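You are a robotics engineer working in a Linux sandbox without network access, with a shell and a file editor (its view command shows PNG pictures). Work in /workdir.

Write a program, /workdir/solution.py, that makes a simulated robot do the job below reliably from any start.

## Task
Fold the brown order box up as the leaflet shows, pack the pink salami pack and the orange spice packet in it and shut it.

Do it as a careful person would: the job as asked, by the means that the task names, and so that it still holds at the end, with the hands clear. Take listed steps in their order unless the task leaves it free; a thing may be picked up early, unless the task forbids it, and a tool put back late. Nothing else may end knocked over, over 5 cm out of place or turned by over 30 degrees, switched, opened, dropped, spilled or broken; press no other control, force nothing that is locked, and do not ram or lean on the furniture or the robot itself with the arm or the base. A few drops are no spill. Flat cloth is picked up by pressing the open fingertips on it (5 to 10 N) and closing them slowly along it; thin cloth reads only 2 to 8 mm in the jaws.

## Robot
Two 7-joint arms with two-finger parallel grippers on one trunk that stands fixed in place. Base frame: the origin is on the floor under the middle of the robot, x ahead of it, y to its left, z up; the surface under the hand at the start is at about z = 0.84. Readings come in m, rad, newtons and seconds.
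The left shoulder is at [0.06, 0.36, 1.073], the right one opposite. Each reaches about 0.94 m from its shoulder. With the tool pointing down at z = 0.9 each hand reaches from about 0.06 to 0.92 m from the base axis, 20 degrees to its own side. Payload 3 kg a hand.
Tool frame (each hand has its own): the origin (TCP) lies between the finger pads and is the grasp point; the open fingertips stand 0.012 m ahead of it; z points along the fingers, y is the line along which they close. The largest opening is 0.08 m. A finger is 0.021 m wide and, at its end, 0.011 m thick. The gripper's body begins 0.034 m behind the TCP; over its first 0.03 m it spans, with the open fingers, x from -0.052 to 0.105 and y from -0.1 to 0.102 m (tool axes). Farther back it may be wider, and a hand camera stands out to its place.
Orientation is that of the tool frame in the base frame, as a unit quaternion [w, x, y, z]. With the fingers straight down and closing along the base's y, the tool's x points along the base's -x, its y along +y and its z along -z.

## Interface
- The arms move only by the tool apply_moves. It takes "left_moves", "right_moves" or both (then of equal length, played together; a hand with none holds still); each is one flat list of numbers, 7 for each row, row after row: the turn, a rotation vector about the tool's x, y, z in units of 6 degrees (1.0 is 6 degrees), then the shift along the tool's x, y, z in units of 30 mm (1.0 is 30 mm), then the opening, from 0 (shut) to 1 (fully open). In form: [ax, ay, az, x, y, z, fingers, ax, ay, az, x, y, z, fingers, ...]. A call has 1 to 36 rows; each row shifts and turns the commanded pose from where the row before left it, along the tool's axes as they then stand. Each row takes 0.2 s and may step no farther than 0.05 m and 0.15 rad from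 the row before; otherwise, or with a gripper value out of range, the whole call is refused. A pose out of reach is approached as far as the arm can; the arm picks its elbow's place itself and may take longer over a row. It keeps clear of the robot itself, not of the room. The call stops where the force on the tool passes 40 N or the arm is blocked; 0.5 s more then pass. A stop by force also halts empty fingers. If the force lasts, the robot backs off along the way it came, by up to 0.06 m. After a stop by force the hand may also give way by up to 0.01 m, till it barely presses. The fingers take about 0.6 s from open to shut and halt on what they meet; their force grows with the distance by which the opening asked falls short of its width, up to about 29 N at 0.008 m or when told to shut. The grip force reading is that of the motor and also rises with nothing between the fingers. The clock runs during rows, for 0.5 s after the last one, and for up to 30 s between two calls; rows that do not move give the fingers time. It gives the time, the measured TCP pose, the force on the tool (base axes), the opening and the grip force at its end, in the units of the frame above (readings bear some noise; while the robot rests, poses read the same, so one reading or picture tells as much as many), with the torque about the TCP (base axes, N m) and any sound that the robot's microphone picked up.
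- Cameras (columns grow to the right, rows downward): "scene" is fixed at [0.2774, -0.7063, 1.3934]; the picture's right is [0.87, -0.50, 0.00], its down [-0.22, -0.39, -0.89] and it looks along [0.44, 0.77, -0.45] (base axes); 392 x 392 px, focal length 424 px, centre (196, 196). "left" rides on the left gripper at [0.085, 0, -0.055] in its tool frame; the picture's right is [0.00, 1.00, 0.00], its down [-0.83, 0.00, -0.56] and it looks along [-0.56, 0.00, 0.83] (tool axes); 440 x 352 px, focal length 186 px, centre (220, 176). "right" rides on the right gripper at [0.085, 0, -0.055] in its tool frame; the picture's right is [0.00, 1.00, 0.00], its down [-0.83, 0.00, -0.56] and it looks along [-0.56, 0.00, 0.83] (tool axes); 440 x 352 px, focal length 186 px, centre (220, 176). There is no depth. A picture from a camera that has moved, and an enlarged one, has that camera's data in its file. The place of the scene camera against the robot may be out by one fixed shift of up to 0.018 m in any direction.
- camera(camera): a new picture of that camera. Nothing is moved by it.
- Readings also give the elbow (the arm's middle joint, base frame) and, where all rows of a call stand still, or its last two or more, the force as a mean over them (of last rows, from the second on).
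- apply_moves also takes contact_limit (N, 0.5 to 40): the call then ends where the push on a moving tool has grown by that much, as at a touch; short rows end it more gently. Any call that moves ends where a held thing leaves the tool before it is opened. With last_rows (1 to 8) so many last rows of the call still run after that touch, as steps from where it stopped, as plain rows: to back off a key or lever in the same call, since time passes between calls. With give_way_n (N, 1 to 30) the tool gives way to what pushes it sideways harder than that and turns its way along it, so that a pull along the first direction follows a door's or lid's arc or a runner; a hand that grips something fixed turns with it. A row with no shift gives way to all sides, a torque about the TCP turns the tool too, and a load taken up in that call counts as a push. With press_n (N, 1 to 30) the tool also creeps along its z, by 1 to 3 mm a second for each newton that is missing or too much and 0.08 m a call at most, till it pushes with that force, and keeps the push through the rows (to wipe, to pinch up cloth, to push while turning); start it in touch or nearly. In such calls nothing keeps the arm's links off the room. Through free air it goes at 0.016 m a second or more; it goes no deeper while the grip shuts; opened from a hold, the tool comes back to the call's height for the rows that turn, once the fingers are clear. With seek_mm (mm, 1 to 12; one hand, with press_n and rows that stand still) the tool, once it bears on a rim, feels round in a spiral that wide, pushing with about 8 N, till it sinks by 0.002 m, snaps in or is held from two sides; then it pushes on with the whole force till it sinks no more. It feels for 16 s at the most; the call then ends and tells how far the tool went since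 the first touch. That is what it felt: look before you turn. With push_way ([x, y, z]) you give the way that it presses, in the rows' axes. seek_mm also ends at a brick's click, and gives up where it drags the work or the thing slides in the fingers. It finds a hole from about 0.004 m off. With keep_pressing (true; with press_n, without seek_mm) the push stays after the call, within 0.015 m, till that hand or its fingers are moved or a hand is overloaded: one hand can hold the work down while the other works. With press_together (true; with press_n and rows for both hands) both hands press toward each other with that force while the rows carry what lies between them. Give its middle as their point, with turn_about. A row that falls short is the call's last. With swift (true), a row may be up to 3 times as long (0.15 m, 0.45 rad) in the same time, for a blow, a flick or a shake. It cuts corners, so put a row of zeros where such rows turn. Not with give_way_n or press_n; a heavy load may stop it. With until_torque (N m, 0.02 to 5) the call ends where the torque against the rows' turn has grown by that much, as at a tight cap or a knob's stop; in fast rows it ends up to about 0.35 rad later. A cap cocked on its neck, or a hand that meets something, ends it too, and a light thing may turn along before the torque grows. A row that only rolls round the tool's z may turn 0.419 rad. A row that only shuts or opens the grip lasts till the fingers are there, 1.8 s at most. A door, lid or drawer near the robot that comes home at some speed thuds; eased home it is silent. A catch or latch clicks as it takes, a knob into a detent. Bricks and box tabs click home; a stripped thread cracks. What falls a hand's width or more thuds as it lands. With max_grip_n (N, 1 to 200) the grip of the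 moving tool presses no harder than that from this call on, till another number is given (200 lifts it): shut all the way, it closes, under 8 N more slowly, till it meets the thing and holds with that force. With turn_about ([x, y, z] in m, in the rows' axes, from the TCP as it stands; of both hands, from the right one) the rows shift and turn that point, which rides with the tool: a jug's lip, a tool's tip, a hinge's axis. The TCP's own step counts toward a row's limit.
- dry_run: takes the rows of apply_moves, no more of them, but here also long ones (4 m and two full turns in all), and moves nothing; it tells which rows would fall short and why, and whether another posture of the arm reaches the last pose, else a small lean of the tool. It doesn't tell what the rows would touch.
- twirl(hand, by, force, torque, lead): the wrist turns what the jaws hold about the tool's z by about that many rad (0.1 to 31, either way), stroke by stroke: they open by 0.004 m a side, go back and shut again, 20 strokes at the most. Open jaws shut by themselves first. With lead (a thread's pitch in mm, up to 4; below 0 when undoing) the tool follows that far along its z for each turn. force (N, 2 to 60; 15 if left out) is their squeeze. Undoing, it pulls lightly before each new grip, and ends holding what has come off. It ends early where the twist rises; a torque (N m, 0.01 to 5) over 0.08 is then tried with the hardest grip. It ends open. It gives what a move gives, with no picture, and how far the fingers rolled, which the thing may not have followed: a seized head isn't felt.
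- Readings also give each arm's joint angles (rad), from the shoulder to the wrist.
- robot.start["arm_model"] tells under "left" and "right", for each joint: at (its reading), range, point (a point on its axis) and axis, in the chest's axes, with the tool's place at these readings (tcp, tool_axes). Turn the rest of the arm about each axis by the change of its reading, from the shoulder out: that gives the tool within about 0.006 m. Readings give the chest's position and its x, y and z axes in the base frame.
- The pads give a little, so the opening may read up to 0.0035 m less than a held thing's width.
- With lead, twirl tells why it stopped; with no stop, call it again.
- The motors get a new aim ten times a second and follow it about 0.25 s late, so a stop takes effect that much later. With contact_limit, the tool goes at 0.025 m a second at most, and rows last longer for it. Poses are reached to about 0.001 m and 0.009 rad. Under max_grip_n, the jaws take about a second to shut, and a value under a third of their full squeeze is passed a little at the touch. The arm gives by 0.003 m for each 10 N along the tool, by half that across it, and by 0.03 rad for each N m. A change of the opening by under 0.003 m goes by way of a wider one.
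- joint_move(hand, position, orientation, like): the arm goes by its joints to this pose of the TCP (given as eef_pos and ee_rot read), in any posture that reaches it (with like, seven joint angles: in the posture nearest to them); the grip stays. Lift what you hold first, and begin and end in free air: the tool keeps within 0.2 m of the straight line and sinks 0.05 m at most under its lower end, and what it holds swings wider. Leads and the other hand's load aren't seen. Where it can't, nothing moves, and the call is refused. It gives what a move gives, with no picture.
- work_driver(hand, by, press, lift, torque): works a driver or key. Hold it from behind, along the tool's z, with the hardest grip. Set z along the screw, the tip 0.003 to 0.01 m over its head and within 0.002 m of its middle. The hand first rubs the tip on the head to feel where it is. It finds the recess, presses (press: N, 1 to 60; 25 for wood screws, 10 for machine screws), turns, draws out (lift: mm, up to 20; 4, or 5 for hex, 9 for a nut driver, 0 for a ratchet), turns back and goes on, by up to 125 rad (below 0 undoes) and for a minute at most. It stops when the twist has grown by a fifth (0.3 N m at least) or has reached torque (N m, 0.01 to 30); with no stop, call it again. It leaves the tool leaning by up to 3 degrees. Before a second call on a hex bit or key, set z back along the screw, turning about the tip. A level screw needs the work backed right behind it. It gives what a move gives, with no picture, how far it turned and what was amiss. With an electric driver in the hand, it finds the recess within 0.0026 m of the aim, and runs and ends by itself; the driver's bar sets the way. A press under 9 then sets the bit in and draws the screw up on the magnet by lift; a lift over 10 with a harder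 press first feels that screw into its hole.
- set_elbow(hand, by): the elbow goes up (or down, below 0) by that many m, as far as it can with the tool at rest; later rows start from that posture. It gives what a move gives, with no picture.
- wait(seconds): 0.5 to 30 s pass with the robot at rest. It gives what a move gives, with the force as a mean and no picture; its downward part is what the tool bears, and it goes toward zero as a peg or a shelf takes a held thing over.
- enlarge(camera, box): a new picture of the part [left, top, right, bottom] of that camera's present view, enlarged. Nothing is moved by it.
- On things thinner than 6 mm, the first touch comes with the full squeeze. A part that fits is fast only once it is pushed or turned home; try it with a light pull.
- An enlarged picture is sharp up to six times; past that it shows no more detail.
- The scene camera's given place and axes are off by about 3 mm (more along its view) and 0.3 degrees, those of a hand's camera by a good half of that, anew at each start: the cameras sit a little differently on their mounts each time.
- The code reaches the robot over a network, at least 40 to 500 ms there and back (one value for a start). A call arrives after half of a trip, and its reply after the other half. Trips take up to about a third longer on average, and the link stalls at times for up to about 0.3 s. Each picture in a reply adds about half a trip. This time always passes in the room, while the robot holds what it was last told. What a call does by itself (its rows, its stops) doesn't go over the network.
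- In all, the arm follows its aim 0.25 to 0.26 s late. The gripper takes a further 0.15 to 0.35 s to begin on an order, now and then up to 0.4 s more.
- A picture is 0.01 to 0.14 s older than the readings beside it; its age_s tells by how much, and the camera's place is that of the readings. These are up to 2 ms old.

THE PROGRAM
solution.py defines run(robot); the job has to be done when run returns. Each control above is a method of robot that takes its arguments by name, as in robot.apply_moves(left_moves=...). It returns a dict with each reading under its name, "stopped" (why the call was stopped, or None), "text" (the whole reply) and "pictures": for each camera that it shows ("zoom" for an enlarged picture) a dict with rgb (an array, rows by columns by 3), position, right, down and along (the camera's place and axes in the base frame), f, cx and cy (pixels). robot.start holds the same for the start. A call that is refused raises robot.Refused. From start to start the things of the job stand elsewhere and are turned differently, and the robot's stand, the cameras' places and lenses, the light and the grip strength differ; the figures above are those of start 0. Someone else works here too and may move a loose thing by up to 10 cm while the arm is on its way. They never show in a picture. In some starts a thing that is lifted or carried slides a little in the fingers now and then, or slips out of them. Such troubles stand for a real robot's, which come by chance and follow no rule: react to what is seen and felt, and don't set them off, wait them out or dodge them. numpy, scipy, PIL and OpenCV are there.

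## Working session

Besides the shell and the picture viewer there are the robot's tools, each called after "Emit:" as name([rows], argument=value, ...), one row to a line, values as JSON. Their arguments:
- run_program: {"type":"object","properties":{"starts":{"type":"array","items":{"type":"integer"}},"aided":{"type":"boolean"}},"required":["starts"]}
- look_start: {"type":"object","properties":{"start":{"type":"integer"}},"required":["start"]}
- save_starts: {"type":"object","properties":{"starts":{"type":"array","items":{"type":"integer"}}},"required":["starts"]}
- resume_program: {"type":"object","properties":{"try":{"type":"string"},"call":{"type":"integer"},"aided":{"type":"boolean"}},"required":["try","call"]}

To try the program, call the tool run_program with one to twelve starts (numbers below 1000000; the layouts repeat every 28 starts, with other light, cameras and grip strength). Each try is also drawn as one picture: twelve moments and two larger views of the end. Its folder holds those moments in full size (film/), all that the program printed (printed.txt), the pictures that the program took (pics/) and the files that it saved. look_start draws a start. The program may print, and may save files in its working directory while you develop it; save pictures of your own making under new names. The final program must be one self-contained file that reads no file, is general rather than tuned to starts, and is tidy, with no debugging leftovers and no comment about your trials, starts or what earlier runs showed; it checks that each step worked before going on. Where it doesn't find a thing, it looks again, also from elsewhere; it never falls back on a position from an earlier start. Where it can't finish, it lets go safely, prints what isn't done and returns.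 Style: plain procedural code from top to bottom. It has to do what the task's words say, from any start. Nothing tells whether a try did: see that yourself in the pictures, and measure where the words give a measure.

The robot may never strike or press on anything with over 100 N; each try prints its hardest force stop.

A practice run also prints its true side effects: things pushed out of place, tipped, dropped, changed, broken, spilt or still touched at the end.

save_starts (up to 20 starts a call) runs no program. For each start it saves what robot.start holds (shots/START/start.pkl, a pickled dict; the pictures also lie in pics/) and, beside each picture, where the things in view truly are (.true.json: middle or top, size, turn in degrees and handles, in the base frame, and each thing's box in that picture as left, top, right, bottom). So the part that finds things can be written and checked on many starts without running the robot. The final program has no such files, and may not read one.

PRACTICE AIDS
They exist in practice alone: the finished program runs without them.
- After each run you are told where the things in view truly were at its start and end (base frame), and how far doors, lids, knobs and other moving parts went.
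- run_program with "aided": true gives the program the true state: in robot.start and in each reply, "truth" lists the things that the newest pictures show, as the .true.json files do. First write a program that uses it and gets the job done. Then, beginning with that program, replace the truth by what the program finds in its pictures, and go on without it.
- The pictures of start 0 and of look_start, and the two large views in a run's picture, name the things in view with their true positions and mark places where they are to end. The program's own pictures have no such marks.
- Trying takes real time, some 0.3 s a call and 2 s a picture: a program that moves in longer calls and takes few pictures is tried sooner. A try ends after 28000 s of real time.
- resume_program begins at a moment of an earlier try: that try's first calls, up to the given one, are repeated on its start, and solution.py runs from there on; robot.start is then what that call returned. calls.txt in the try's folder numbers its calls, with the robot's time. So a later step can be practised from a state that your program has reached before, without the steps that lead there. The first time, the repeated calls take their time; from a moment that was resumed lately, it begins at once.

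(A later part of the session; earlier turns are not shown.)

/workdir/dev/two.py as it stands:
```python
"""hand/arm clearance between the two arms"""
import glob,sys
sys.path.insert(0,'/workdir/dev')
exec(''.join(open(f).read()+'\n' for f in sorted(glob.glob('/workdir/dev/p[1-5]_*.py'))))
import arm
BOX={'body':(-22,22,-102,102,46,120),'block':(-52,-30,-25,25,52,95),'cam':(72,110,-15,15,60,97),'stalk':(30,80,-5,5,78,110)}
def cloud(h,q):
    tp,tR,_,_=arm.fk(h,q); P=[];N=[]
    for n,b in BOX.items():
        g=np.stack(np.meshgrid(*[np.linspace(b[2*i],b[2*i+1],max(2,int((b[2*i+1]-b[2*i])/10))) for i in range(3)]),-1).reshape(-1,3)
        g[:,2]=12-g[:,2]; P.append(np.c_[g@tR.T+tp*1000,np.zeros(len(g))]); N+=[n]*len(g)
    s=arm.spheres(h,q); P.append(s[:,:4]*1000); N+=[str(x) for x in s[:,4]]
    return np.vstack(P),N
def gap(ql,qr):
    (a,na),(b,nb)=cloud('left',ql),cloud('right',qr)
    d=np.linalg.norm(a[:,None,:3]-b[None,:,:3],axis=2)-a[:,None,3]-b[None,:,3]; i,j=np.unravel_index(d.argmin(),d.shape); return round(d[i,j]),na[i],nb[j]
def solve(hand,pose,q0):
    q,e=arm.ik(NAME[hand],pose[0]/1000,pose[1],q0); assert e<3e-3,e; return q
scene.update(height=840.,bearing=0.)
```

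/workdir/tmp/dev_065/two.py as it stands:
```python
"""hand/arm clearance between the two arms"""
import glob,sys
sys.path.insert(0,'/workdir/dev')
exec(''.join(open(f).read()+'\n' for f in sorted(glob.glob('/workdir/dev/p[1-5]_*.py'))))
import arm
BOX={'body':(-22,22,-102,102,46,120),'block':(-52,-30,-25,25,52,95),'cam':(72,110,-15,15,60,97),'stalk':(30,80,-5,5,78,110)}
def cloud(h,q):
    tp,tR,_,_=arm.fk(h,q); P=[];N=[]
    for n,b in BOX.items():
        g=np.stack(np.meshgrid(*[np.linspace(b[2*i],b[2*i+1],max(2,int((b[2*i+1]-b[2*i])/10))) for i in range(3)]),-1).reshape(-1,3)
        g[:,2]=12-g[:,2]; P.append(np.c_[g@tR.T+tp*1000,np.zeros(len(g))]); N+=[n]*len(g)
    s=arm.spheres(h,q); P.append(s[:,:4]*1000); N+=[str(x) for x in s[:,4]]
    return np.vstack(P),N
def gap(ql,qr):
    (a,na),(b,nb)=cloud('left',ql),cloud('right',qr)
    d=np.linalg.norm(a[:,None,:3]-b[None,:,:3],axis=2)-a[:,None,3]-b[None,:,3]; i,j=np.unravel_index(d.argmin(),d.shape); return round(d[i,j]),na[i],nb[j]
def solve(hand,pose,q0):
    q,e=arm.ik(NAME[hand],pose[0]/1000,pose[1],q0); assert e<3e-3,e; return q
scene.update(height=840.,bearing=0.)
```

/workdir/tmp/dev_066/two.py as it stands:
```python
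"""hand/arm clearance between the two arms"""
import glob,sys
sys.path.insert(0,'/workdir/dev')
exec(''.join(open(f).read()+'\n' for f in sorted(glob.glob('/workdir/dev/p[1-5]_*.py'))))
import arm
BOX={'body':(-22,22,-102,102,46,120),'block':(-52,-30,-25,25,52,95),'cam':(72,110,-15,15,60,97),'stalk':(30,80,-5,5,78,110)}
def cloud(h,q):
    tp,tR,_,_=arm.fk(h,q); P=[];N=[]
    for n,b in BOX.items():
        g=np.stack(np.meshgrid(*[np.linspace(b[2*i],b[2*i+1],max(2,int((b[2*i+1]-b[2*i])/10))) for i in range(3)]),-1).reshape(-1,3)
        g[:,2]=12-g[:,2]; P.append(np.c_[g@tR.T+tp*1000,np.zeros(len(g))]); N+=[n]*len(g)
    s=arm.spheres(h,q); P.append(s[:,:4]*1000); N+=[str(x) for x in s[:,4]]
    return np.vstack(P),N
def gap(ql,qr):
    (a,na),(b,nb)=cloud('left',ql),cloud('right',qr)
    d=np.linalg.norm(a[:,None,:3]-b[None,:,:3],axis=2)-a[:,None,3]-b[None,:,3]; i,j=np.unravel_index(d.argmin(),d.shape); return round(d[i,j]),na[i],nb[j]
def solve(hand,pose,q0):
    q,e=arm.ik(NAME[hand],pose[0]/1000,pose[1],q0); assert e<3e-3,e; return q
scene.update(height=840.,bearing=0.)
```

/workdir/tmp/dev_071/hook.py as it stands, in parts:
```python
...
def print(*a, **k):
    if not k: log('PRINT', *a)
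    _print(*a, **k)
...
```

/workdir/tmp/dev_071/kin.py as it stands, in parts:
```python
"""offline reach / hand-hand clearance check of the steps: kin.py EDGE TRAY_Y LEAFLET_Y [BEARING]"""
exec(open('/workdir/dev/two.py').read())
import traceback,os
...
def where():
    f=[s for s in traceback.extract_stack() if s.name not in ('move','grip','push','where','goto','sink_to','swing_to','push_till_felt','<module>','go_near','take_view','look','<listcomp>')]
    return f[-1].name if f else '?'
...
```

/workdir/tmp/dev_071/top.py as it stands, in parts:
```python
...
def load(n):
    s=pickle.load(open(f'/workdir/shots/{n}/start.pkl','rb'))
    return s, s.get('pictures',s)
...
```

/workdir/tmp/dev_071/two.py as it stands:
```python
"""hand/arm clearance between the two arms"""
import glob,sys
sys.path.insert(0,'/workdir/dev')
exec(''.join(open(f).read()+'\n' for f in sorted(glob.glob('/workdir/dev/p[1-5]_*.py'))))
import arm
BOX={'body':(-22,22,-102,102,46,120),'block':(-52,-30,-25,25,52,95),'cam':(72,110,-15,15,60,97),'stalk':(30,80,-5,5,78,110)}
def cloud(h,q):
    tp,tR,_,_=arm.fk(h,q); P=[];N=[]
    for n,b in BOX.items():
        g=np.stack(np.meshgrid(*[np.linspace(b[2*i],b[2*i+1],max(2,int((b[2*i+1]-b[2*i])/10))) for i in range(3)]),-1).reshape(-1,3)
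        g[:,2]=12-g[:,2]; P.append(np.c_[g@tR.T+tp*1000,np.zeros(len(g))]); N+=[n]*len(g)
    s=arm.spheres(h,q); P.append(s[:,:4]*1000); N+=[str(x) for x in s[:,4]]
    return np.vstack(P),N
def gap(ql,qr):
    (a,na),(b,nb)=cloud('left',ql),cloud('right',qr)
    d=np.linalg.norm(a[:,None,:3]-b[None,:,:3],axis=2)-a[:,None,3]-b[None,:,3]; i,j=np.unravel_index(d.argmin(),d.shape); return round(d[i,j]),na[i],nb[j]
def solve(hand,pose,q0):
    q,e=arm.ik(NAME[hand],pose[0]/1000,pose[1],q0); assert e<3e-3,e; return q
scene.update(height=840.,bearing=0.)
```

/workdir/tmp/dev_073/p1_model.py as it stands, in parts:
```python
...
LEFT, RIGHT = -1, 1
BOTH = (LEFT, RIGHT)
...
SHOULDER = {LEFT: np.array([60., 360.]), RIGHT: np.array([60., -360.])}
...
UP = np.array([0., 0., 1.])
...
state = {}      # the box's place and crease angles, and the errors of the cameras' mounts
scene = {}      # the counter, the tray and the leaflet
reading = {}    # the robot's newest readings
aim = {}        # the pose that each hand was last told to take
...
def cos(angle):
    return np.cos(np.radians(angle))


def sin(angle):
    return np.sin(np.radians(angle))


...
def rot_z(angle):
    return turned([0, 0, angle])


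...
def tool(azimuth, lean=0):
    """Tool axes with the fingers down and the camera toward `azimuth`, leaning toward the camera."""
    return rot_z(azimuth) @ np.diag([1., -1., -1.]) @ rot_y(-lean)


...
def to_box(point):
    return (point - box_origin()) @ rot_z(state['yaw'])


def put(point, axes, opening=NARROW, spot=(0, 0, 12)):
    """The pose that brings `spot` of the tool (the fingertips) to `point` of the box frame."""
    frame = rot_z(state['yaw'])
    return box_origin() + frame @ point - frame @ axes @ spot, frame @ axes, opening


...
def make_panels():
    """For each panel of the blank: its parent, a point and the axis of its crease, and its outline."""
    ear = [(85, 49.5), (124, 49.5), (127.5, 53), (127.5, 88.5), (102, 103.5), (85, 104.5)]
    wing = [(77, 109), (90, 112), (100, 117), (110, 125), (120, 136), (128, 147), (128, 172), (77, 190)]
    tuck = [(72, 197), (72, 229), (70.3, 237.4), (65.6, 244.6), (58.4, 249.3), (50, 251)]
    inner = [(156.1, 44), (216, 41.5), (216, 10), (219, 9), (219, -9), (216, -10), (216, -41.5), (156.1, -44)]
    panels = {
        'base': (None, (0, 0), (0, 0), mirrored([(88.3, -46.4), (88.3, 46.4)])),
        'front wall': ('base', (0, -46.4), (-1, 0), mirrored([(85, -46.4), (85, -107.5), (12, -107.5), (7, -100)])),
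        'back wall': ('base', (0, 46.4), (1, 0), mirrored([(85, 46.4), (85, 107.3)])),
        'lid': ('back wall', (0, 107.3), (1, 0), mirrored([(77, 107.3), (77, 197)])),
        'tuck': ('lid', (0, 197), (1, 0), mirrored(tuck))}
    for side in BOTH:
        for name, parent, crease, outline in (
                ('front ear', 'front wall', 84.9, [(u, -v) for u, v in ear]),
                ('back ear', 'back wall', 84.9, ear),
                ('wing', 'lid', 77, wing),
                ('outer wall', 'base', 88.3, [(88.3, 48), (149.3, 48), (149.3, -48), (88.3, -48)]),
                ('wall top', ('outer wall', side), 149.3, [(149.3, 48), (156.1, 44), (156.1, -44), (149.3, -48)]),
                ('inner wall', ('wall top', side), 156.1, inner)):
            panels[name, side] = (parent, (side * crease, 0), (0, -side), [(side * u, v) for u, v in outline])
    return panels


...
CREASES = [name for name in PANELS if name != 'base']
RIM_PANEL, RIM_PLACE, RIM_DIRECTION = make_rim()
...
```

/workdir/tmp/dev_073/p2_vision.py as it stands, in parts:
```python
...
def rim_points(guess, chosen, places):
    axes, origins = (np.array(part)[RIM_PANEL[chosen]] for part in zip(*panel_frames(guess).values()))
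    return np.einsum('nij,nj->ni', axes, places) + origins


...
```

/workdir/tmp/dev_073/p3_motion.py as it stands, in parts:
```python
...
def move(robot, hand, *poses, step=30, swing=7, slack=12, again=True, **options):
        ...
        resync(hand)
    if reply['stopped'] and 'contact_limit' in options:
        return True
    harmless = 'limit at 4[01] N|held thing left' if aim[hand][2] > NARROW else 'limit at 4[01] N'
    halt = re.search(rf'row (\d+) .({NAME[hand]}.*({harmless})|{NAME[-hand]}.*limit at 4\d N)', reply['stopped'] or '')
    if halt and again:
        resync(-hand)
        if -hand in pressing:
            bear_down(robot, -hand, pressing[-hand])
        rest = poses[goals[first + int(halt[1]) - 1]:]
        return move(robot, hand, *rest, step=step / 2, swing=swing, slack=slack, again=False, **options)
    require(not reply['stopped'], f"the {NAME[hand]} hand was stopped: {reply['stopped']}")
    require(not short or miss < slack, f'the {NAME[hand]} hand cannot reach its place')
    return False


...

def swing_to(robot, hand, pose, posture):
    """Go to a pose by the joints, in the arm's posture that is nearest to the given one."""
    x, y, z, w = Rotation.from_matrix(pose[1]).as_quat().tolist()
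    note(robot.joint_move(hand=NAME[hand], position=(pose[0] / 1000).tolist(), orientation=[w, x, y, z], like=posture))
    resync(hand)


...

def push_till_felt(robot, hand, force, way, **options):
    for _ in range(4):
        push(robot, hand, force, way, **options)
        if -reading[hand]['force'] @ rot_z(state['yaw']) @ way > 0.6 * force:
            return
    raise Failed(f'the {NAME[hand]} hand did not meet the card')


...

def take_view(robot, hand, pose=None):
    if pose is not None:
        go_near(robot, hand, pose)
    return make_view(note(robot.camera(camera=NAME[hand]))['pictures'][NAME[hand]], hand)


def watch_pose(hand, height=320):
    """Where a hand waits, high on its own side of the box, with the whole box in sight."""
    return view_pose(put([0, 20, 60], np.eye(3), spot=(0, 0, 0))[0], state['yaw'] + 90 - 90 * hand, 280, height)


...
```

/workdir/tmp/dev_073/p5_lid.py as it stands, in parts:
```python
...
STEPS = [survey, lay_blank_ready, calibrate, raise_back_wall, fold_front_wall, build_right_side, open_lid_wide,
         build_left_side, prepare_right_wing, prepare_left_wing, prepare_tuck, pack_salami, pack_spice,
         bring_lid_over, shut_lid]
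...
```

```bash
cd /workdir; python3 -c "
import pickle,numpy as np
s=pickle.load(open('shots/1/start.pkl','rb')); print(np.round(s['arm_model']['left']['range'],2).tolist()); print(s['chest position'],s['chest axes']); print(s['left_eef_pos'],s['right_eef_pos'])"; (time python3 dev/kin.py 503 -251 70 45) 2>&1 | cut -c1-150 | tail -70
```

```text
[[-2.86, 2.86], [-1.73, 1.73], [-2.86, 2.86], [0.1, 3.04], [-2.86, 2.86], [-0.58, 3.12], [-3.65, 2.08]]
[0.0001, -0.0, 1.073] [[1.0, 0.0, 0.0], [0.0, 1.0, 0.0], [0.0, 0.0, 1.0]]
[0.4225, 0.5116, 1.1488] [0.5223, 0.0934, 1.1344]
ready [343. 456.  -7.] work [346. 472. -45.] [352. 465. -45.]
raise_back_wall hold_base r err 0 j4 0.44 j6 0.81 (110, 'body', 'block') leaf 106
raise_back_wall fold_back_wall l err 32 j4 2.38 j6 0.96 (10, 'body', '5.7') leaf 110
raise_back_wall pinch l err 0 j4 2.99 j6 1.21 (10, 'body', '5.7') leaf 209
fold_front_wall turn_up_front_wall r err 2 j4 0.46 j6 0.01 (234, 'body', '5.7') leaf 156
fold_front_wall fold_front_wall r err 0 j4 0.59 j6 1.18 (37, '5.5', '5.5') leaf 90
fold_front_wall fold_front_wall l err 180 j4 2.42 j6 1.54 (-28, '5.5', '5.7') leaf 164
fold_front_wall ease_off r err 0 j4 0.59 j6 1.19 (34, '5.5', '5.5') leaf 90
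build_right_side hold_front_wall l err 220 j4 2.58 j6 0.71 (240, '5.7', 'block') leaf 129
build_right_side pinch l err 217 j4 2.96 j6 0.78 (58, 'block', 'body') leaf 131
build_right_side fold_back_ear r err 147 j4 0.16 j6 0.42 (92, 'block', 'body') leaf 62
build_right_side fold_front_ear r err 15 j4 0.27 j6 1.02 (84, 'block', 'body') leaf 175
build_right_side raise_side r err 9 j4 0.38 j6 1.03 (44, 'block', 'body') leaf 166
build_right_side hold_back_wall_upright r err 0 j4 0.70 j6 1.10 (103, 'block', 'body') leaf 188
build_right_side ease_off l err 141 j4 2.96 j6 0.71 (61, 'block', '7.0') leaf 126
build_right_side release l err 136 j4 3.04 j6 0.72 (91, 'block', 'body') leaf 122
build_right_side ease_off r err 0 j4 0.74 j6 1.09 (58, 'block', 'body') leaf 175
build_right_side roll_side r err 0 j4 0.67 j6 0.99 (36, 'block', 'body') leaf 175
build_right_side squeeze_side r err 0 j4 0.74 j6 1.09 (61, 'block', '7.0') leaf 175
build_right_side click_home r err 0 j4 0.74 j6 1.09 (61, 'block', '7.0') leaf 175
build_right_side seat_side_wall r err 60 j4 0.45 j6 1.09 (74, 'block', '7.0') leaf 185
build_right_side build_right_side r err 27 j4 0.40 j6 1.39 (74, 'block', '7.0') leaf 185
open_lid_wide ease_off r err 29 j4 0.28 j6 1.45 (219, 'body', 'body') leaf 188
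open_lid_wide release r err 31 j4 0.25 j6 1.30 (190, 'block', 'body') leaf 186
build_left_side raise_outer_wall l* err 0 j4 2.36 j6 1.38 (-79, '4.0', '5.5') leaf 191
build_left_side fold_back_ear l err 17 j4 2.54 j6 0.20 (31, 'body', 'block') leaf 133
build_left_side fold_front_ear l err 164 j4 3.01 j6 1.22 (-84, '5.0', '5.5') leaf 170
build_left_side lift_side l err 11 j4 2.56 j6 0.46 (52, '4.0', '5.5') leaf 190
build_left_side lift_edge l err 2 j4 3.03 j6 0.53 (41, '4.0', '5.5') leaf 195
build_left_side raise_side l err 1 j4 2.95 j6 0.90 (20, 'body', 'block') leaf 180
build_left_side roll_side l err 11 j4 2.53 j6 0.74 (6, 'body', 'block') leaf 160
build_left_side squeeze_side l err 6 j4 3.04 j6 0.73 (11, 'body', 'block') leaf 158
build_left_side click_home l err 5 j4 3.04 j6 0.74 (11, '5.5', '5.7') leaf 159
build_left_side ease_off l err 0 j4 3.04 j6 0.78 (10, '5.5', '5.7') leaf 161
build_left_side seat_side_wall l err 1 j4 3.04 j6 0.78 (10, '5.5', '5.7') leaf 161
build_left_side release l err 0 j4 3.02 j6 0.78 (10, '5.5', '5.7') leaf 161
build_left_side ease_off r err 0 j4 1.09 j6 0.89 (19, 'body', 'block') leaf 148
build_left_side release r err 0 j4 1.09 j6 0.89 (5, '5.5', '5.7') leaf 148
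prepare_right_wing take_side_wall l err 156 j4 2.57 j6 1.14 (52, '5.7', 'block') leaf 173
prepare_right_wing fold_wing r err 234 j4 0.10 j6 0.51 (-85, '5.7', '6.0') leaf 90
prepare_right_wing pinch r err 125 j4 0.11 j6 1.63 (9, 'body', 'block') leaf 140
prepare_right_wing ease_off l err 118 j4 3.04 j6 1.19 (21, '5.7', 'cam') leaf 174
prepare_right_wing release l err 157 j4 3.04 j6 1.17 (17, '5.7', 'cam') leaf 174
prepare_left_wing fold_wing l err 1 j4 2.51 j6 0.45 (18, 'cam', 'body') leaf 90
prepare_tuck fold_tuck l err 0 j4 2.50 j6 0.06 (35, 'body', 'body') leaf 40
pack_salami pick_up r err 136 j4 0.26 j6 1.21 (337, 'block', 'block') leaf 82
pack_salami pack r err 135 j4 0.13 j6 0.95 (153, 'block', '7.0') leaf 87
pack_spice pick_up r err 165 j4 0.26 j6 0.82 (157, '5.5', '7.0') leaf 77
pack_spice pack r err 211 j4 0.10 j6 1.06 (153, 'block', '7.0') leaf 100
bring_lid_over hold_wall_top r err 0 j4 0.75 j6 1.09 (316, 'block', 'block') leaf 110
bring_lid_over push_lid_over l err 114 j4 2.50 j6 0.80 (4, 'body', 'block') leaf 49
bring_lid_over ease_off r err 0 j4 0.75 j6 1.09 (28, '4.0', '4.0') leaf 110
bring_lid_over leave_wall_top r err 0 j4 0.75 j6 1.11 (30, '4.0', '4.0') leaf 114
shut_lid hold_wall_top r err 0 j4 0.75 j6 1.09 (316, 'block', 'block') leaf 110
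shut_lid sink_tuck l err 29 j4 3.04 j6 0.77 (37, '5.7', '5.7') leaf 119
shut_lid press_lid_down l err 31 j4 3.03 j6 1.04 (26, '5.5', '5.7') leaf 133
shut_lid ease_off r err 0 j4 0.75 j6 1.09 (57, '4.0', '4.0') leaf 110
shut_lid leave_wall_top r err 0 j4 0.75 j6 1.11 (58, '4.0', '4.0') leaf 114

real	1m0.004s
user	0m48.250s
sys	0m9.522s
```

```bash
cd /workdir; cat > dev/rec.py <<'EOF'
"""record all hand poses (box frame) per sub-step -> tmp/rec.pkl"""
exec(open('/workdir/dev/two.py').read())
import traceback,os,pickle
REC=[]
def where():
    f=[s for s in traceback.extract_stack() if s.name not in ('move','grip','push','where','goto','sink_to','swing_to','push_till_felt','<module>','go_near','take_view','look','<listcomp>','pinch','ease_off','release','lift_edge','bear_down')]
    return f[-1].name if f else '?'
def goto(hand,pose,free=False):
    F=rot_z(state['yaw'])
    if not free: REC.append(dict(step=STEP,sub=where(),hand=hand,p=to_box(pose[0]),R=F.T@pose[1],w=pose[2],state=dict(state)))
    reading[hand].update(place=pose[0].copy(),axes=pose[1],opening=pose[2])
def move(robot,hand,*poses,slack=12,**k):
    for pose in poses:
        goto(hand,pose,slack>50); aim[hand]=pose
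    reading[hand]['force']=np.zeros(3)
def carry(robot,hand,goal): pass
def swing_to(robot,hand,pose,posture): goto(hand,pose); aim[hand]=pose
def go_near(robot,hand,pose): move(robot,hand,pose,slack=60)
def push_till_felt(robot,hand,force,way,**k): reading[hand]['force']=-force*(rot_z(state['yaw'])@way)+3*UP
def resync(hand): pass
def sink_to(robot,hand,pose): move(robot,hand,pose)
def require(c,t): pass
def overhang(): return 0
def take_view(robot,hand,pose=None):
    if pose is not None: go_near(robot,hand,pose)
def fit_box(views,expected):
    state.update(expected)
    if STEP in('prepare_right_wing','prepare_left_wing') and expected: state['lid']=-42
    if STEP=='prepare_tuck': state['lid']=-42
    if STEP=='build_right_side' and state['back wall']<60: state['back wall']=54
def pick_up(robot,name): aim[RIGHT]=put([300,50,20],tool(0)); return 0
def lies_in_box(robot,name,top): return True
class R: Refused=KeyError
scene.update(edge=503,tray=np.array([640,-150]),leaflet=np.array([780,80]),bearing=0)
state.update(dict.fromkeys(CREASES,0)); state.update(x=578,y=180,yaw=-90)
for h in BOTH:
    aim[h]=watch_pose(h); reading[h]=dict(place=aim[h][0],axes=aim[h][1],opening=80,force=np.zeros(3))
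for step in STEPS[3:]:
    STEP=step.__name__; step(R)
pickle.dump(REC,open('/workdir/tmp/rec.pkl','wb')); print(len(REC))
EOF
python3 dev/rec.py
cat > dev/place.py <<'EOF'
exec(open('/workdir/dev/two.py').read())
import pickle
REC=pickle.load(open('/workdir/tmp/rec.pkl','rb'))
B=45; EDGE=503; TRAY=np.array([624,-251]); LEAF=np.array([781,45])
SH={h:np.array([*(SHOULDER[h]@rot_z(B)[:2,:2]),233]) for h in BOTH}
def hand_cloud(r):
    P=[]
    for n,b in {**BOX,'f1':(-10,10,r['w']/2,r['w']/2+11,0,46),'f2':(-10,10,-r['w']/2-11,-r['w']/2,0,46),'wr':(-50,50,-50,50,120,270)}.items():
        g=np.stack(np.meshgrid(*[np.linspace(b[2*i],b[2*i+1],5 if n=='body' and i==1 else 2) for i in range(3)]),-1).reshape(-1,3); g[:,2]=12-g[:,2]; P.append(g)
    return np.vstack(P)@r['R'].T+r['p']
def card_cloud(s):
    g={**s,'x':0,'y':0,'yaw':0}; c=np.arange(0,len(RIM_PANEL),4); return rim_points(g,c,RIM_PLACE[c])-[0,0,840]
G={}
for r in REC: G.setdefault((r['step'],r['sub']),[]).append(r)
def prep(rs):
    return dict(p=np.array([r['p'] for r in rs]),R=np.array([r['R'] for r in rs]),h=np.array([r['hand'] for r in rs]),c=np.vstack([hand_cloud(r) for r in rs]+[card_cloud(rs[0]['state']),card_cloud(rs[-1]['state'])]))
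D={k:prep(v) for k,v in G.items()}
def score(d,inw,along,rel):
    F=rot_z(rel); o=np.array([EDGE+inw,along,0]); out={}
    for h in BOTH:
        m=d['h']==h
        if not m.any(): continue
        s=(SH[h]-o)@F; loc=np.einsum('ni,nij->nj',d['p'][m]-s,d['R'][m])-[0,0,210]
        dist=np.hypot(np.hypot(loc[:,0],loc[:,1])-88,loc[:,2])
        if h==RIGHT: out['R']=705-dist.max()
        else: out['L']=dist.min()-235
    c=d['c']@F.T+o
    out['leaf']=np.maximum(np.maximum((LEAF[0]+0.45*c[:,2]-c[:,0])*0.9,c[:,1]-LEAF[1]),c[:,2]-265).min()-10
    out['tray']=np.maximum(np.abs(c[:,:2]-TRAY).max(1)-90,c[:,2]-15).min()-8
    return out
GROUPS={'back':[k for k in D if k[0]=='raise_back_wall'],'turnup':[k for k in D if k[1]=='turn_up_front_wall'],'front':[k for k in D if k[1]=='fold_front_wall'],
 'rear':[k for k in D if k[0]=='build_right_side' and k[1] in('hold_front_wall','fold_back_ear','fold_front_ear','lift_side','raise_side')],
 'rroll':[k for k in D if k[0]=='build_right_side' and k[1] not in('hold_front_wall','fold_back_ear','fold_front_ear','lift_side','raise_side')]}
for s in ('open_lid_wide','build_left_side','prepare_right_wing','prepare_left_wing','prepare_tuck','bring_lid_over','shut_lid'): GROUPS[s]=[k for k in D if k[0]==s]
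def total(g,*a):
    o={}
    for k in GROUPS[g]:
        for n,v in score(D[k],*a).items():
            if v<o.get(n,(1e9,))[0]: o[n]=(round(v),k[1])
    return o
if __name__=='__main__':
  for g in GROUPS:
    print('==',g)
    for rel in ((-75,-60,-45,-30,-15) if g=='back' else (-150,-135,-120,-105,-90,-75)):
        need=max(55,88*abs(cos(rel))+46*abs(sin(rel))-5)
        best=max(((min(v[0] for v in total(g,i,a,rel).values()),i,a) for i in np.arange(need,need+(5 if g=='turnup' else 80),15).round() for a in range(-60,140,20)))
        print('  ',rel,best,total(g,best[1],best[2],rel))
EOF
time python3 dev/place.py | sed 's/np.float64//g' | cut -c1-200
```

```text
858
== back
   -75 (-46, (62.0), -40) {'L': (-41, 'fold_back_wall'), 'R': (47, 'fold_back_wall'), 'leaf': (-46, 'fold_back_wall'), 'tray': (-23, 'fold_back_wall')}
   -60 (-23, (79.0), 0) {'L': (-15, 'fold_back_wall'), 'R': (7, 'hold_base'), 'leaf': (-21, 'fold_back_wall'), 'tray': (-23, 'fold_back_wall')}
   -45 (-28, (90.0), 0) {'L': (29, 'lift_lid_end'), 'R': (-25, 'hold_base'), 'leaf': (-28, 'fold_back_wall'), 'tray': (-16, 'drag_to_edge')}
   -30 (-79, (94.0), 60) {'L': (-13, 'lift_lid_end'), 'R': (-79, 'fold_back_wall'), 'leaf': (-29, 'fold_back_wall'), 'tray': (50, 'fold_back_wall')}
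   -15 (-158, (92.0), 20) {'L': (-74, 'lift_lid_end'), 'R': (-158, 'fold_back_wall'), 'leaf': (-39, 'fold_back_wall'), 'tray': (5, 'fold_back_wall')}
== turnup
   -150 (-3, (94.0), 0) {'R': (-2, 'turn_up_front_wall'), 'leaf': (-3, 'turn_up_front_wall'), 'tray': (36, 'turn_up_front_wall')}
   -135 (23, (90.0), 20) {'R': (27, 'turn_up_front_wall'), 'leaf': (38, 'turn_up_front_wall'), 'tray': (23, 'turn_up_front_wall')}
   -120 (12, (79.0), 60) {'R': (12, 'turn_up_front_wall'), 'leaf': (81, 'turn_up_front_wall'), 'tray': (17, 'turn_up_front_wall')}
   -105 (-15, (62.0), 60) {'R': (-15, 'turn_up_front_wall'), 'leaf': (114, 'turn_up_front_wall'), 'tray': (-5, 'turn_up_front_wall')}
   -90 (-67, np.int64(55), 0) {'R': (-67, 'turn_up_front_wall'), 'leaf': (148, 'turn_up_front_wall'), 'tray': (-23, 'turn_up_front_wall')}
   -75 (-137, (62.0), 0) {'R': (-137, 'turn_up_front_wall'), 'leaf': (101, 'turn_up_front_wall'), 'tray': (-23, 'turn_up_front_wall')}
== front
   -150 (12, (169.0), 120) {'L': (12, 'fold_front_wall'), 'R': (35, 'fold_front_wall'), 'leaf': (26, 'fold_front_wall'), 'tray': (92, 'fold_front_wall')}
   -135 (-5, (165.0), 20) {'L': (-4, 'fold_front_wall'), 'R': (52, 'fold_front_wall'), 'leaf': (-5, 'fold_front_wall'), 'tray': (-4, 'fold_front_wall')}
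   -120 (-23, (154.0), 0) {'L': (-20, 'fold_front_wall'), 'R': (29, 'fold_front_wall'), 'leaf': (15, 'fold_front_wall'), 'tray': (-23, 'fold_front_wall')}
   -105 (-23, (137.0), -20) {'L': (-23, 'fold_front_wall'), 'R': (-3, 'fold_front_wall'), 'leaf': (44, 'fold_front_wall'), 'tray': (-23, 'fold_front_wall')}
   -90 (-24, np.int64(85), -60) {'L': (-24, 'fold_front_wall'), 'R': (-10, 'fold_front_wall'), 'leaf': (91, 'fold_front_wall'), 'tray': (-23, 'fold_front_wall')}
   -75 (-53, (62.0), -40) {'L': (-49, 'fold_front_wall'), 'R': (-53, 'fold_front_wall'), 'leaf': (74, 'fold_front_wall'), 'tray': (-23, 'fold_front_wall')}
== rear
   -150 (9, (94.0), 40) {'L': (108, 'hold_front_wall'), 'leaf': (20, 'hold_front_wall'), 'tray': (17, 'fold_back_ear'), 'R': (9, 'fold_front_ear')}
   -135 (7, (105.0), 0) {'L': (72, 'hold_front_wall'), 'leaf': (22, 'raise_side'), 'tray': (7, 'fold_back_ear'), 'R': (11, 'fold_back_ear')}
   -120 (-3, (94.0), 40) {'L': (10, 'hold_front_wall'), 'leaf': (49, 'raise_side'), 'tray': (-3, 'raise_side'), 'R': (-3, 'fold_back_ear')}
   -105 (-23, (107.0), -60) {'L': (-22, 'hold_front_wall'), 'leaf': (54, 'raise_side'), 'tray': (-23, 'hold_front_wall'), 'R': (-13, 'fold_back_ear')}
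   -90 (-78, np.int64(100), -60) {'L': (-78, 'hold_front_wall'), 'leaf': (19, 'fold_back_ear'), 'tray': (-23, 'hold_front_wall'), 'R': (-67, 'fold_back_ear')}
   -75 (-118, (92.0), -60) {'L': (-115, 'hold_front_wall'), 'leaf': (-24, 'fold_back_ear'), 'tray': (-23, 'hold_front_wall'), 'R': (-118, 'fold_back_ear')}
== rroll
   -150 (6, (94.0), 20) {'L': (119, 'hold_back_wall_upright'), 'R': (6, 'roll_side'), 'leaf': (9, 'hold_back_wall_upright'), 'tray': (42, 'hold_back_wall_upright')}
   -135 (17, (90.0), -20) {'L': (72, 'hold_back_wall_upright'), 'R': (22, 'seat_side_wall'), 'leaf': (17, 'hold_back_wall_upright'), 'tray': (17, 'squeeze_side')}
   -120 (8, (79.0), 20) {'L': (8, 'hold_back_wall_upright'), 'R': (11, 'seat_side_wall'), 'leaf': (11, 'hold_back_wall_upright'), 'tray': (37, 'squeeze_side')}
   -105 (-19, (92.0), -60) {'L': (-19, 'hold_back_wall_upright'), 'R': (3, 'build_right_side'), 'leaf': (-7, 'hold_back_wall_upright'), 'tray': (-10, 'squeeze_side')}
   -90 (-48, np.int64(115), -60) {'L': (-48, 'hold_back_wall_upright'), 'R': (-39, 'seat_side_wall'), 'leaf': (-17, 'hold_back_wall_upright'), 'tray': (-6, 'squeeze_side')}
   -75 (-83, (137.0), -60) {'L': (-69, 'hold_back_wall_upright'), 'R': (-83, 'seat_side_wall'), 'leaf': (-13, 'hold_back_wall_upright'), 'tray': (-12, 'squeeze_side')}
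== open_lid_wide
   -150 (-34, (94.0), 100) {'L': (172, 'open_lid_wide'), 'R': (-26, 'open_lid_wide'), 'leaf': (-34, 'open_lid_wide'), 'tray': (75, 'open_lid_wide')}
   -135 (-25, (90.0), 100) {'L': (154, 'open_lid_wide'), 'R': (-24, 'open_lid_wide'), 'leaf': (-25, 'open_lid_wide'), 'tray': (103, 'open_lid_wide')}
   -120 (-26, (79.0), 100) {'L': (124, 'open_lid_wide'), 'R': (-22, 'open_lid_wide'), 'leaf': (-26, 'open_lid_wide'), 'tray': (86, 'open_lid_wide')}
   -105 (-11, (62.0), 80) {'L': (85, 'open_lid_wide'), 'R': (-11, 'open_lid_wide'), 'leaf': (-8, 'open_lid_wide'), 'tray': (50, 'open_lid_wide')}
   -90 (-3, np.int64(55), 20) {'L': (54, 'open_lid_wide'), 'R': (-3, 'open_lid_wide'), 'leaf': (5, 'open_lid_wide'), 'tray': (44, 'open_lid_wide')}
   -75 (-12, (62.0), -60) {'L': (18, 'open_lid_wide'), 'R': (-12, 'open_lid_wide'), 'leaf': (5, 'open_lid_wide'), 'tray': (-6, 'open_lid_wide')}
== build_left_side
   -150 (26, (94.0), 120) {'R': (27, 'build_left_side'), 'leaf': (26, 'fold_back_ear'), 'tray': (113, 'hold_front_wall'), 'L': (42, 'roll_side')}
   -135 (35, (105.0), 80) {'R': (44, 'build_left_side'), 'leaf': (39, 'build_left_side'), 'tray': (74, 'build_left_side'), 'L': (35, 'fold_front_ear')}
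   -120 (19, (139.0), 40) {'R': (21, 'hold_front_wall'), 'leaf': (19, 'hold_front_wall'), 'tray': (52, 'hold_front_wall'), 'L': (24, 'fold_front_ear')}
   -105 (-6, (137.0), -60) {'R': (25, 'build_left_side'), 'leaf': (8, 'fold_back_ear'), 'tray': (-6, 'build_left_side'), 'L': (-2, 'fold_front_ear')}
   -90 (-39, np.int64(130), -60) {'R': (-6, 'hold_front_wall'), 'leaf': (33, 'hold_front_wall'), 'tray': (3, 'hold_front_wall'), 'L': (-39, 'fold_front_ear')}
   -75 (-69, (137.0), -20) {'R': (-66, 'hold_front_wall'), 'leaf': (20, 'build_left_side'), 'tray': (19, 'hold_front_wall'), 'L': (-69, 'raise_side')}
== prepare_right_wing
   -150 (15, (94.0), -40) {'L': (36, 'prepare_right_wing'), 'leaf': (48, 'take_side_wall'), 'tray': (24, 'take_side_wall'), 'R': (15, 'fold_wing')}
   -135 (1, (90.0), -40) {'L': (1, 'prepare_right_wing'), 'leaf': (52, 'take_side_wall'), 'tray': (16, 'prepare_right_wing'), 'R': (8, 'fold_wing')}
   -120 (-17, (94.0), -60) {'L': (-12, 'prepare_right_wing'), 'leaf': (57, 'take_side_wall'), 'tray': (-9, 'take_side_wall'), 'R': (-17, 'fold_wing')}
   -105 (-42, (77.0), -60) {'L': (-42, 'prepare_right_wing'), 'leaf': (73, 'take_side_wall'), 'tray': (-6, 'prepare_right_wing'), 'R': (-36, 'fold_wing')}
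   -90 (-89, np.int64(55), -20) {'L': (-89, 'take_side_wall'), 'leaf': (73, 'fold_wing'), 'tray': (15, 'fold_wing'), 'R': (-89, 'fold_wing')}
   -75 (-170, (62.0), -20) {'L': (-81, 'take_side_wall'), 'leaf': (28, 'fold_wing'), 'tray': (15, 'fold_wing'), 'R': (-170, 'fold_wing')}
== prepare_left_wing
   -150 (-27, (94.0), 80) {'R': (-24, 'take_side_wall'), 'leaf': (-27, 'fold_wing'), 'tray': (95, 'fold_wing'), 'L': (62, 'fold_wing')}
   -135 (12, (90.0), 100) {'R': (13, 'take_side_wall'), 'leaf': (12, 'fold_wing'), 'tray': (112, 'fold_wing'), 'L': (39, 'fold_wing')}
   -120 (30, (109.0), 80) {'R': (30, 'take_side_wall'), 'leaf': (46, 'fold_wing'), 'tray': (80, 'take_side_wall'), 'L': (42, 'fold_wing')}
   -105 (39, (122.0), 40) {'R': (43, 'take_side_wall'), 'leaf': (39, 'take_side_wall'), 'tray': (41, 'take_side_wall'), 'L': (43, 'fold_wing')}
   -90 (27, np.int64(130), 0) {'R': (40, 'take_side_wall'), 'leaf': (40, 'fold_wing'), 'tray': (41, 'take_side_wall'), 'L': (27, 'fold_wing')}
   -75 (-2, (137.0), 0) {'R': (14, 'take_side_wall'), 'leaf': (26, 'take_side_wall'), 'tray': (23, 'take_side_wall'), 'L': (-2, 'fold_wing')}
== prepare_tuck
   -150 (28, (94.0), -20) {'L': (143, 'fold_tuck'), 'leaf': (28, 'fold_tuck'), 'tray': (43, 'prepare_tuck'), 'R': (38, 'prepare_tuck')}
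   -135 (25, (90.0), 60) {'L': (93, 'fold_tuck'), 'leaf': (25, 'fold_tuck'), 'tray': (84, 'fold_tuck'), 'R': (35, 'prepare_tuck')}
   -120 (18, (79.0), 120) {'L': (54, 'fold_tuck'), 'leaf': (18, 'fold_tuck'), 'tray': (120, 'prepare_tuck'), 'R': (36, 'prepare_tuck')}
   -105 (27, (77.0), 120) {'L': (32, 'fold_tuck'), 'leaf': (27, 'fold_tuck'), 'tray': (97, 'prepare_tuck'), 'R': (49, 'prepare_tuck')}
   -90 (35, np.int64(100), 80) {'L': (35, 'fold_tuck'), 'leaf': (41, 'fold_tuck'), 'tray': (46, 'prepare_tuck'), 'R': (42, 'prepare_tuck')}
   -75 (27, (107.0), 20) {'L': (27, 'fold_tuck'), 'leaf': (34, 'fold_tuck'), 'tray': (38, 'prepare_tuck'), 'R': (38, 'prepare_tuck')}
== bring_lid_over
   -150 (40, (124.0), -20) {'R': (114, 'leave_wall_top'), 'leaf': (40, 'hold_wall_top'), 'tray': (43, 'leave_wall_top'), 'L': (40, 'push_lid_over')}
   -135 (23, (135.0), -20) {'R': (85, 'hold_wall_top'), 'leaf': (34, 'push_lid_over'), 'tray': (31, 'leave_wall_top'), 'L': (23, 'push_lid_over')}
   -120 (11, (139.0), -40) {'R': (50, 'hold_wall_top'), 'leaf': (14, 'push_lid_over'), 'tray': (11, 'hold_wall_top'), 'L': (13, 'push_lid_over')}
   -105 (-2, (137.0), -40) {'R': (4, 'leave_wall_top'), 'leaf': (9, 'push_lid_over'), 'tray': (14, 'leave_wall_top'), 'L': (-2, 'push_lid_over')}
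   -90 (-25, np.int64(100), -60) {'R': (-25, 'leave_wall_top'), 'leaf': (48, 'push_lid_over'), 'tray': (3, 'hold_wall_top'), 'L': (-19, 'push_lid_over')}
   -75 (-65, (62.0), -20) {'R': (-65, 'leave_wall_top'), 'leaf': (93, 'push_lid_over'), 'tray': (20, 'hold_wall_top'), 'L': (-61, 'push_lid_over')}
== shut_lid
   -150 (53, (109.0), 0) {'R': (122, 'hold_wall_top'), 'leaf': (54, 'leave_wall_top'), 'tray': (64, 'leave_wall_top'), 'L': (53, 'press_lid_down')}
   -135 (43, (120.0), 0) {'R': (96, 'leave_wall_top'), 'leaf': (49, 'leave_wall_top'), 'tray': (45, 'leave_wall_top'), 'L': (43, 'press_lid_down')}
   -120 (25, (139.0), 60) {'R': (32, 'hold_wall_top'), 'leaf': (47, 'leave_wall_top'), 'tray': (26, 'hold_wall_top'), 'L': (25, 'press_lid_down')}
   -105 (17, (122.0), -20) {'R': (17, 'hold_wall_top'), 'leaf': (70, 'hold_wall_top'), 'tray': (20, 'hold_wall_top'), 'L': (21, 'press_lid_down')}
   -90 (-6, np.int64(70), -60) {'R': (5, 'leave_wall_top'), 'leaf': (127, 'leave_wall_top'), 'tray': (3, 'hold_wall_top'), 'L': (-6, 'press_lid_down')}
   -75 (-64, (62.0), 20) {'R': (-64, 'leave_wall_top'), 'leaf': (106, 'leave_wall_top'), 'tray': (20, 'hold_wall_top'), 'L': (-64, 'press_lid_down')}
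real	0m5.023s
user	0m5.019s
sys	0m0.068s
```

```bash
cd /workdir; ls dev; diff -r dev/p1_model.py tmp/dev_073/p1_model.py && echo same; wc dev/p*.py
```

```text
arm.py
build.py
chk.py
e.py
e2.py
e_back.py
e_ear.py
e_roll.py
fitlib.py
hook.py
kin.py
l.sh
last.sh
lay.py
lib0.py
lid.sh
mk.sh
mkexp.py
mont.py
p1_model.py
p2_vision.py
p3_motion.py
p4_steps.py
p5_lid.py
place.py
rec.py
rect.py
sec.sh
steps.py
sub.py
sum.sh
t.py
t5.py
t6.py
t_all.py
t_fit.py
t_leaf.py
t_pack.py
t_packets.py
t_plan.py
t_vis.py
tl.sh
top.py
two.py
x_barrier.py
x_both.py
x_end.py
x_jam.py
x_lean.py
same
  197  1046  7405 dev/p1_model.py
  227  1394 11351 dev/p2_vision.py
  285  1635 13126 dev/p3_motion.py
  534  3298 25700 dev/p4_steps.py
  324  1899 15000 dev/p5_lid.py
   47   201  2893 dev/place.py
 1614  9473 75475 total
```

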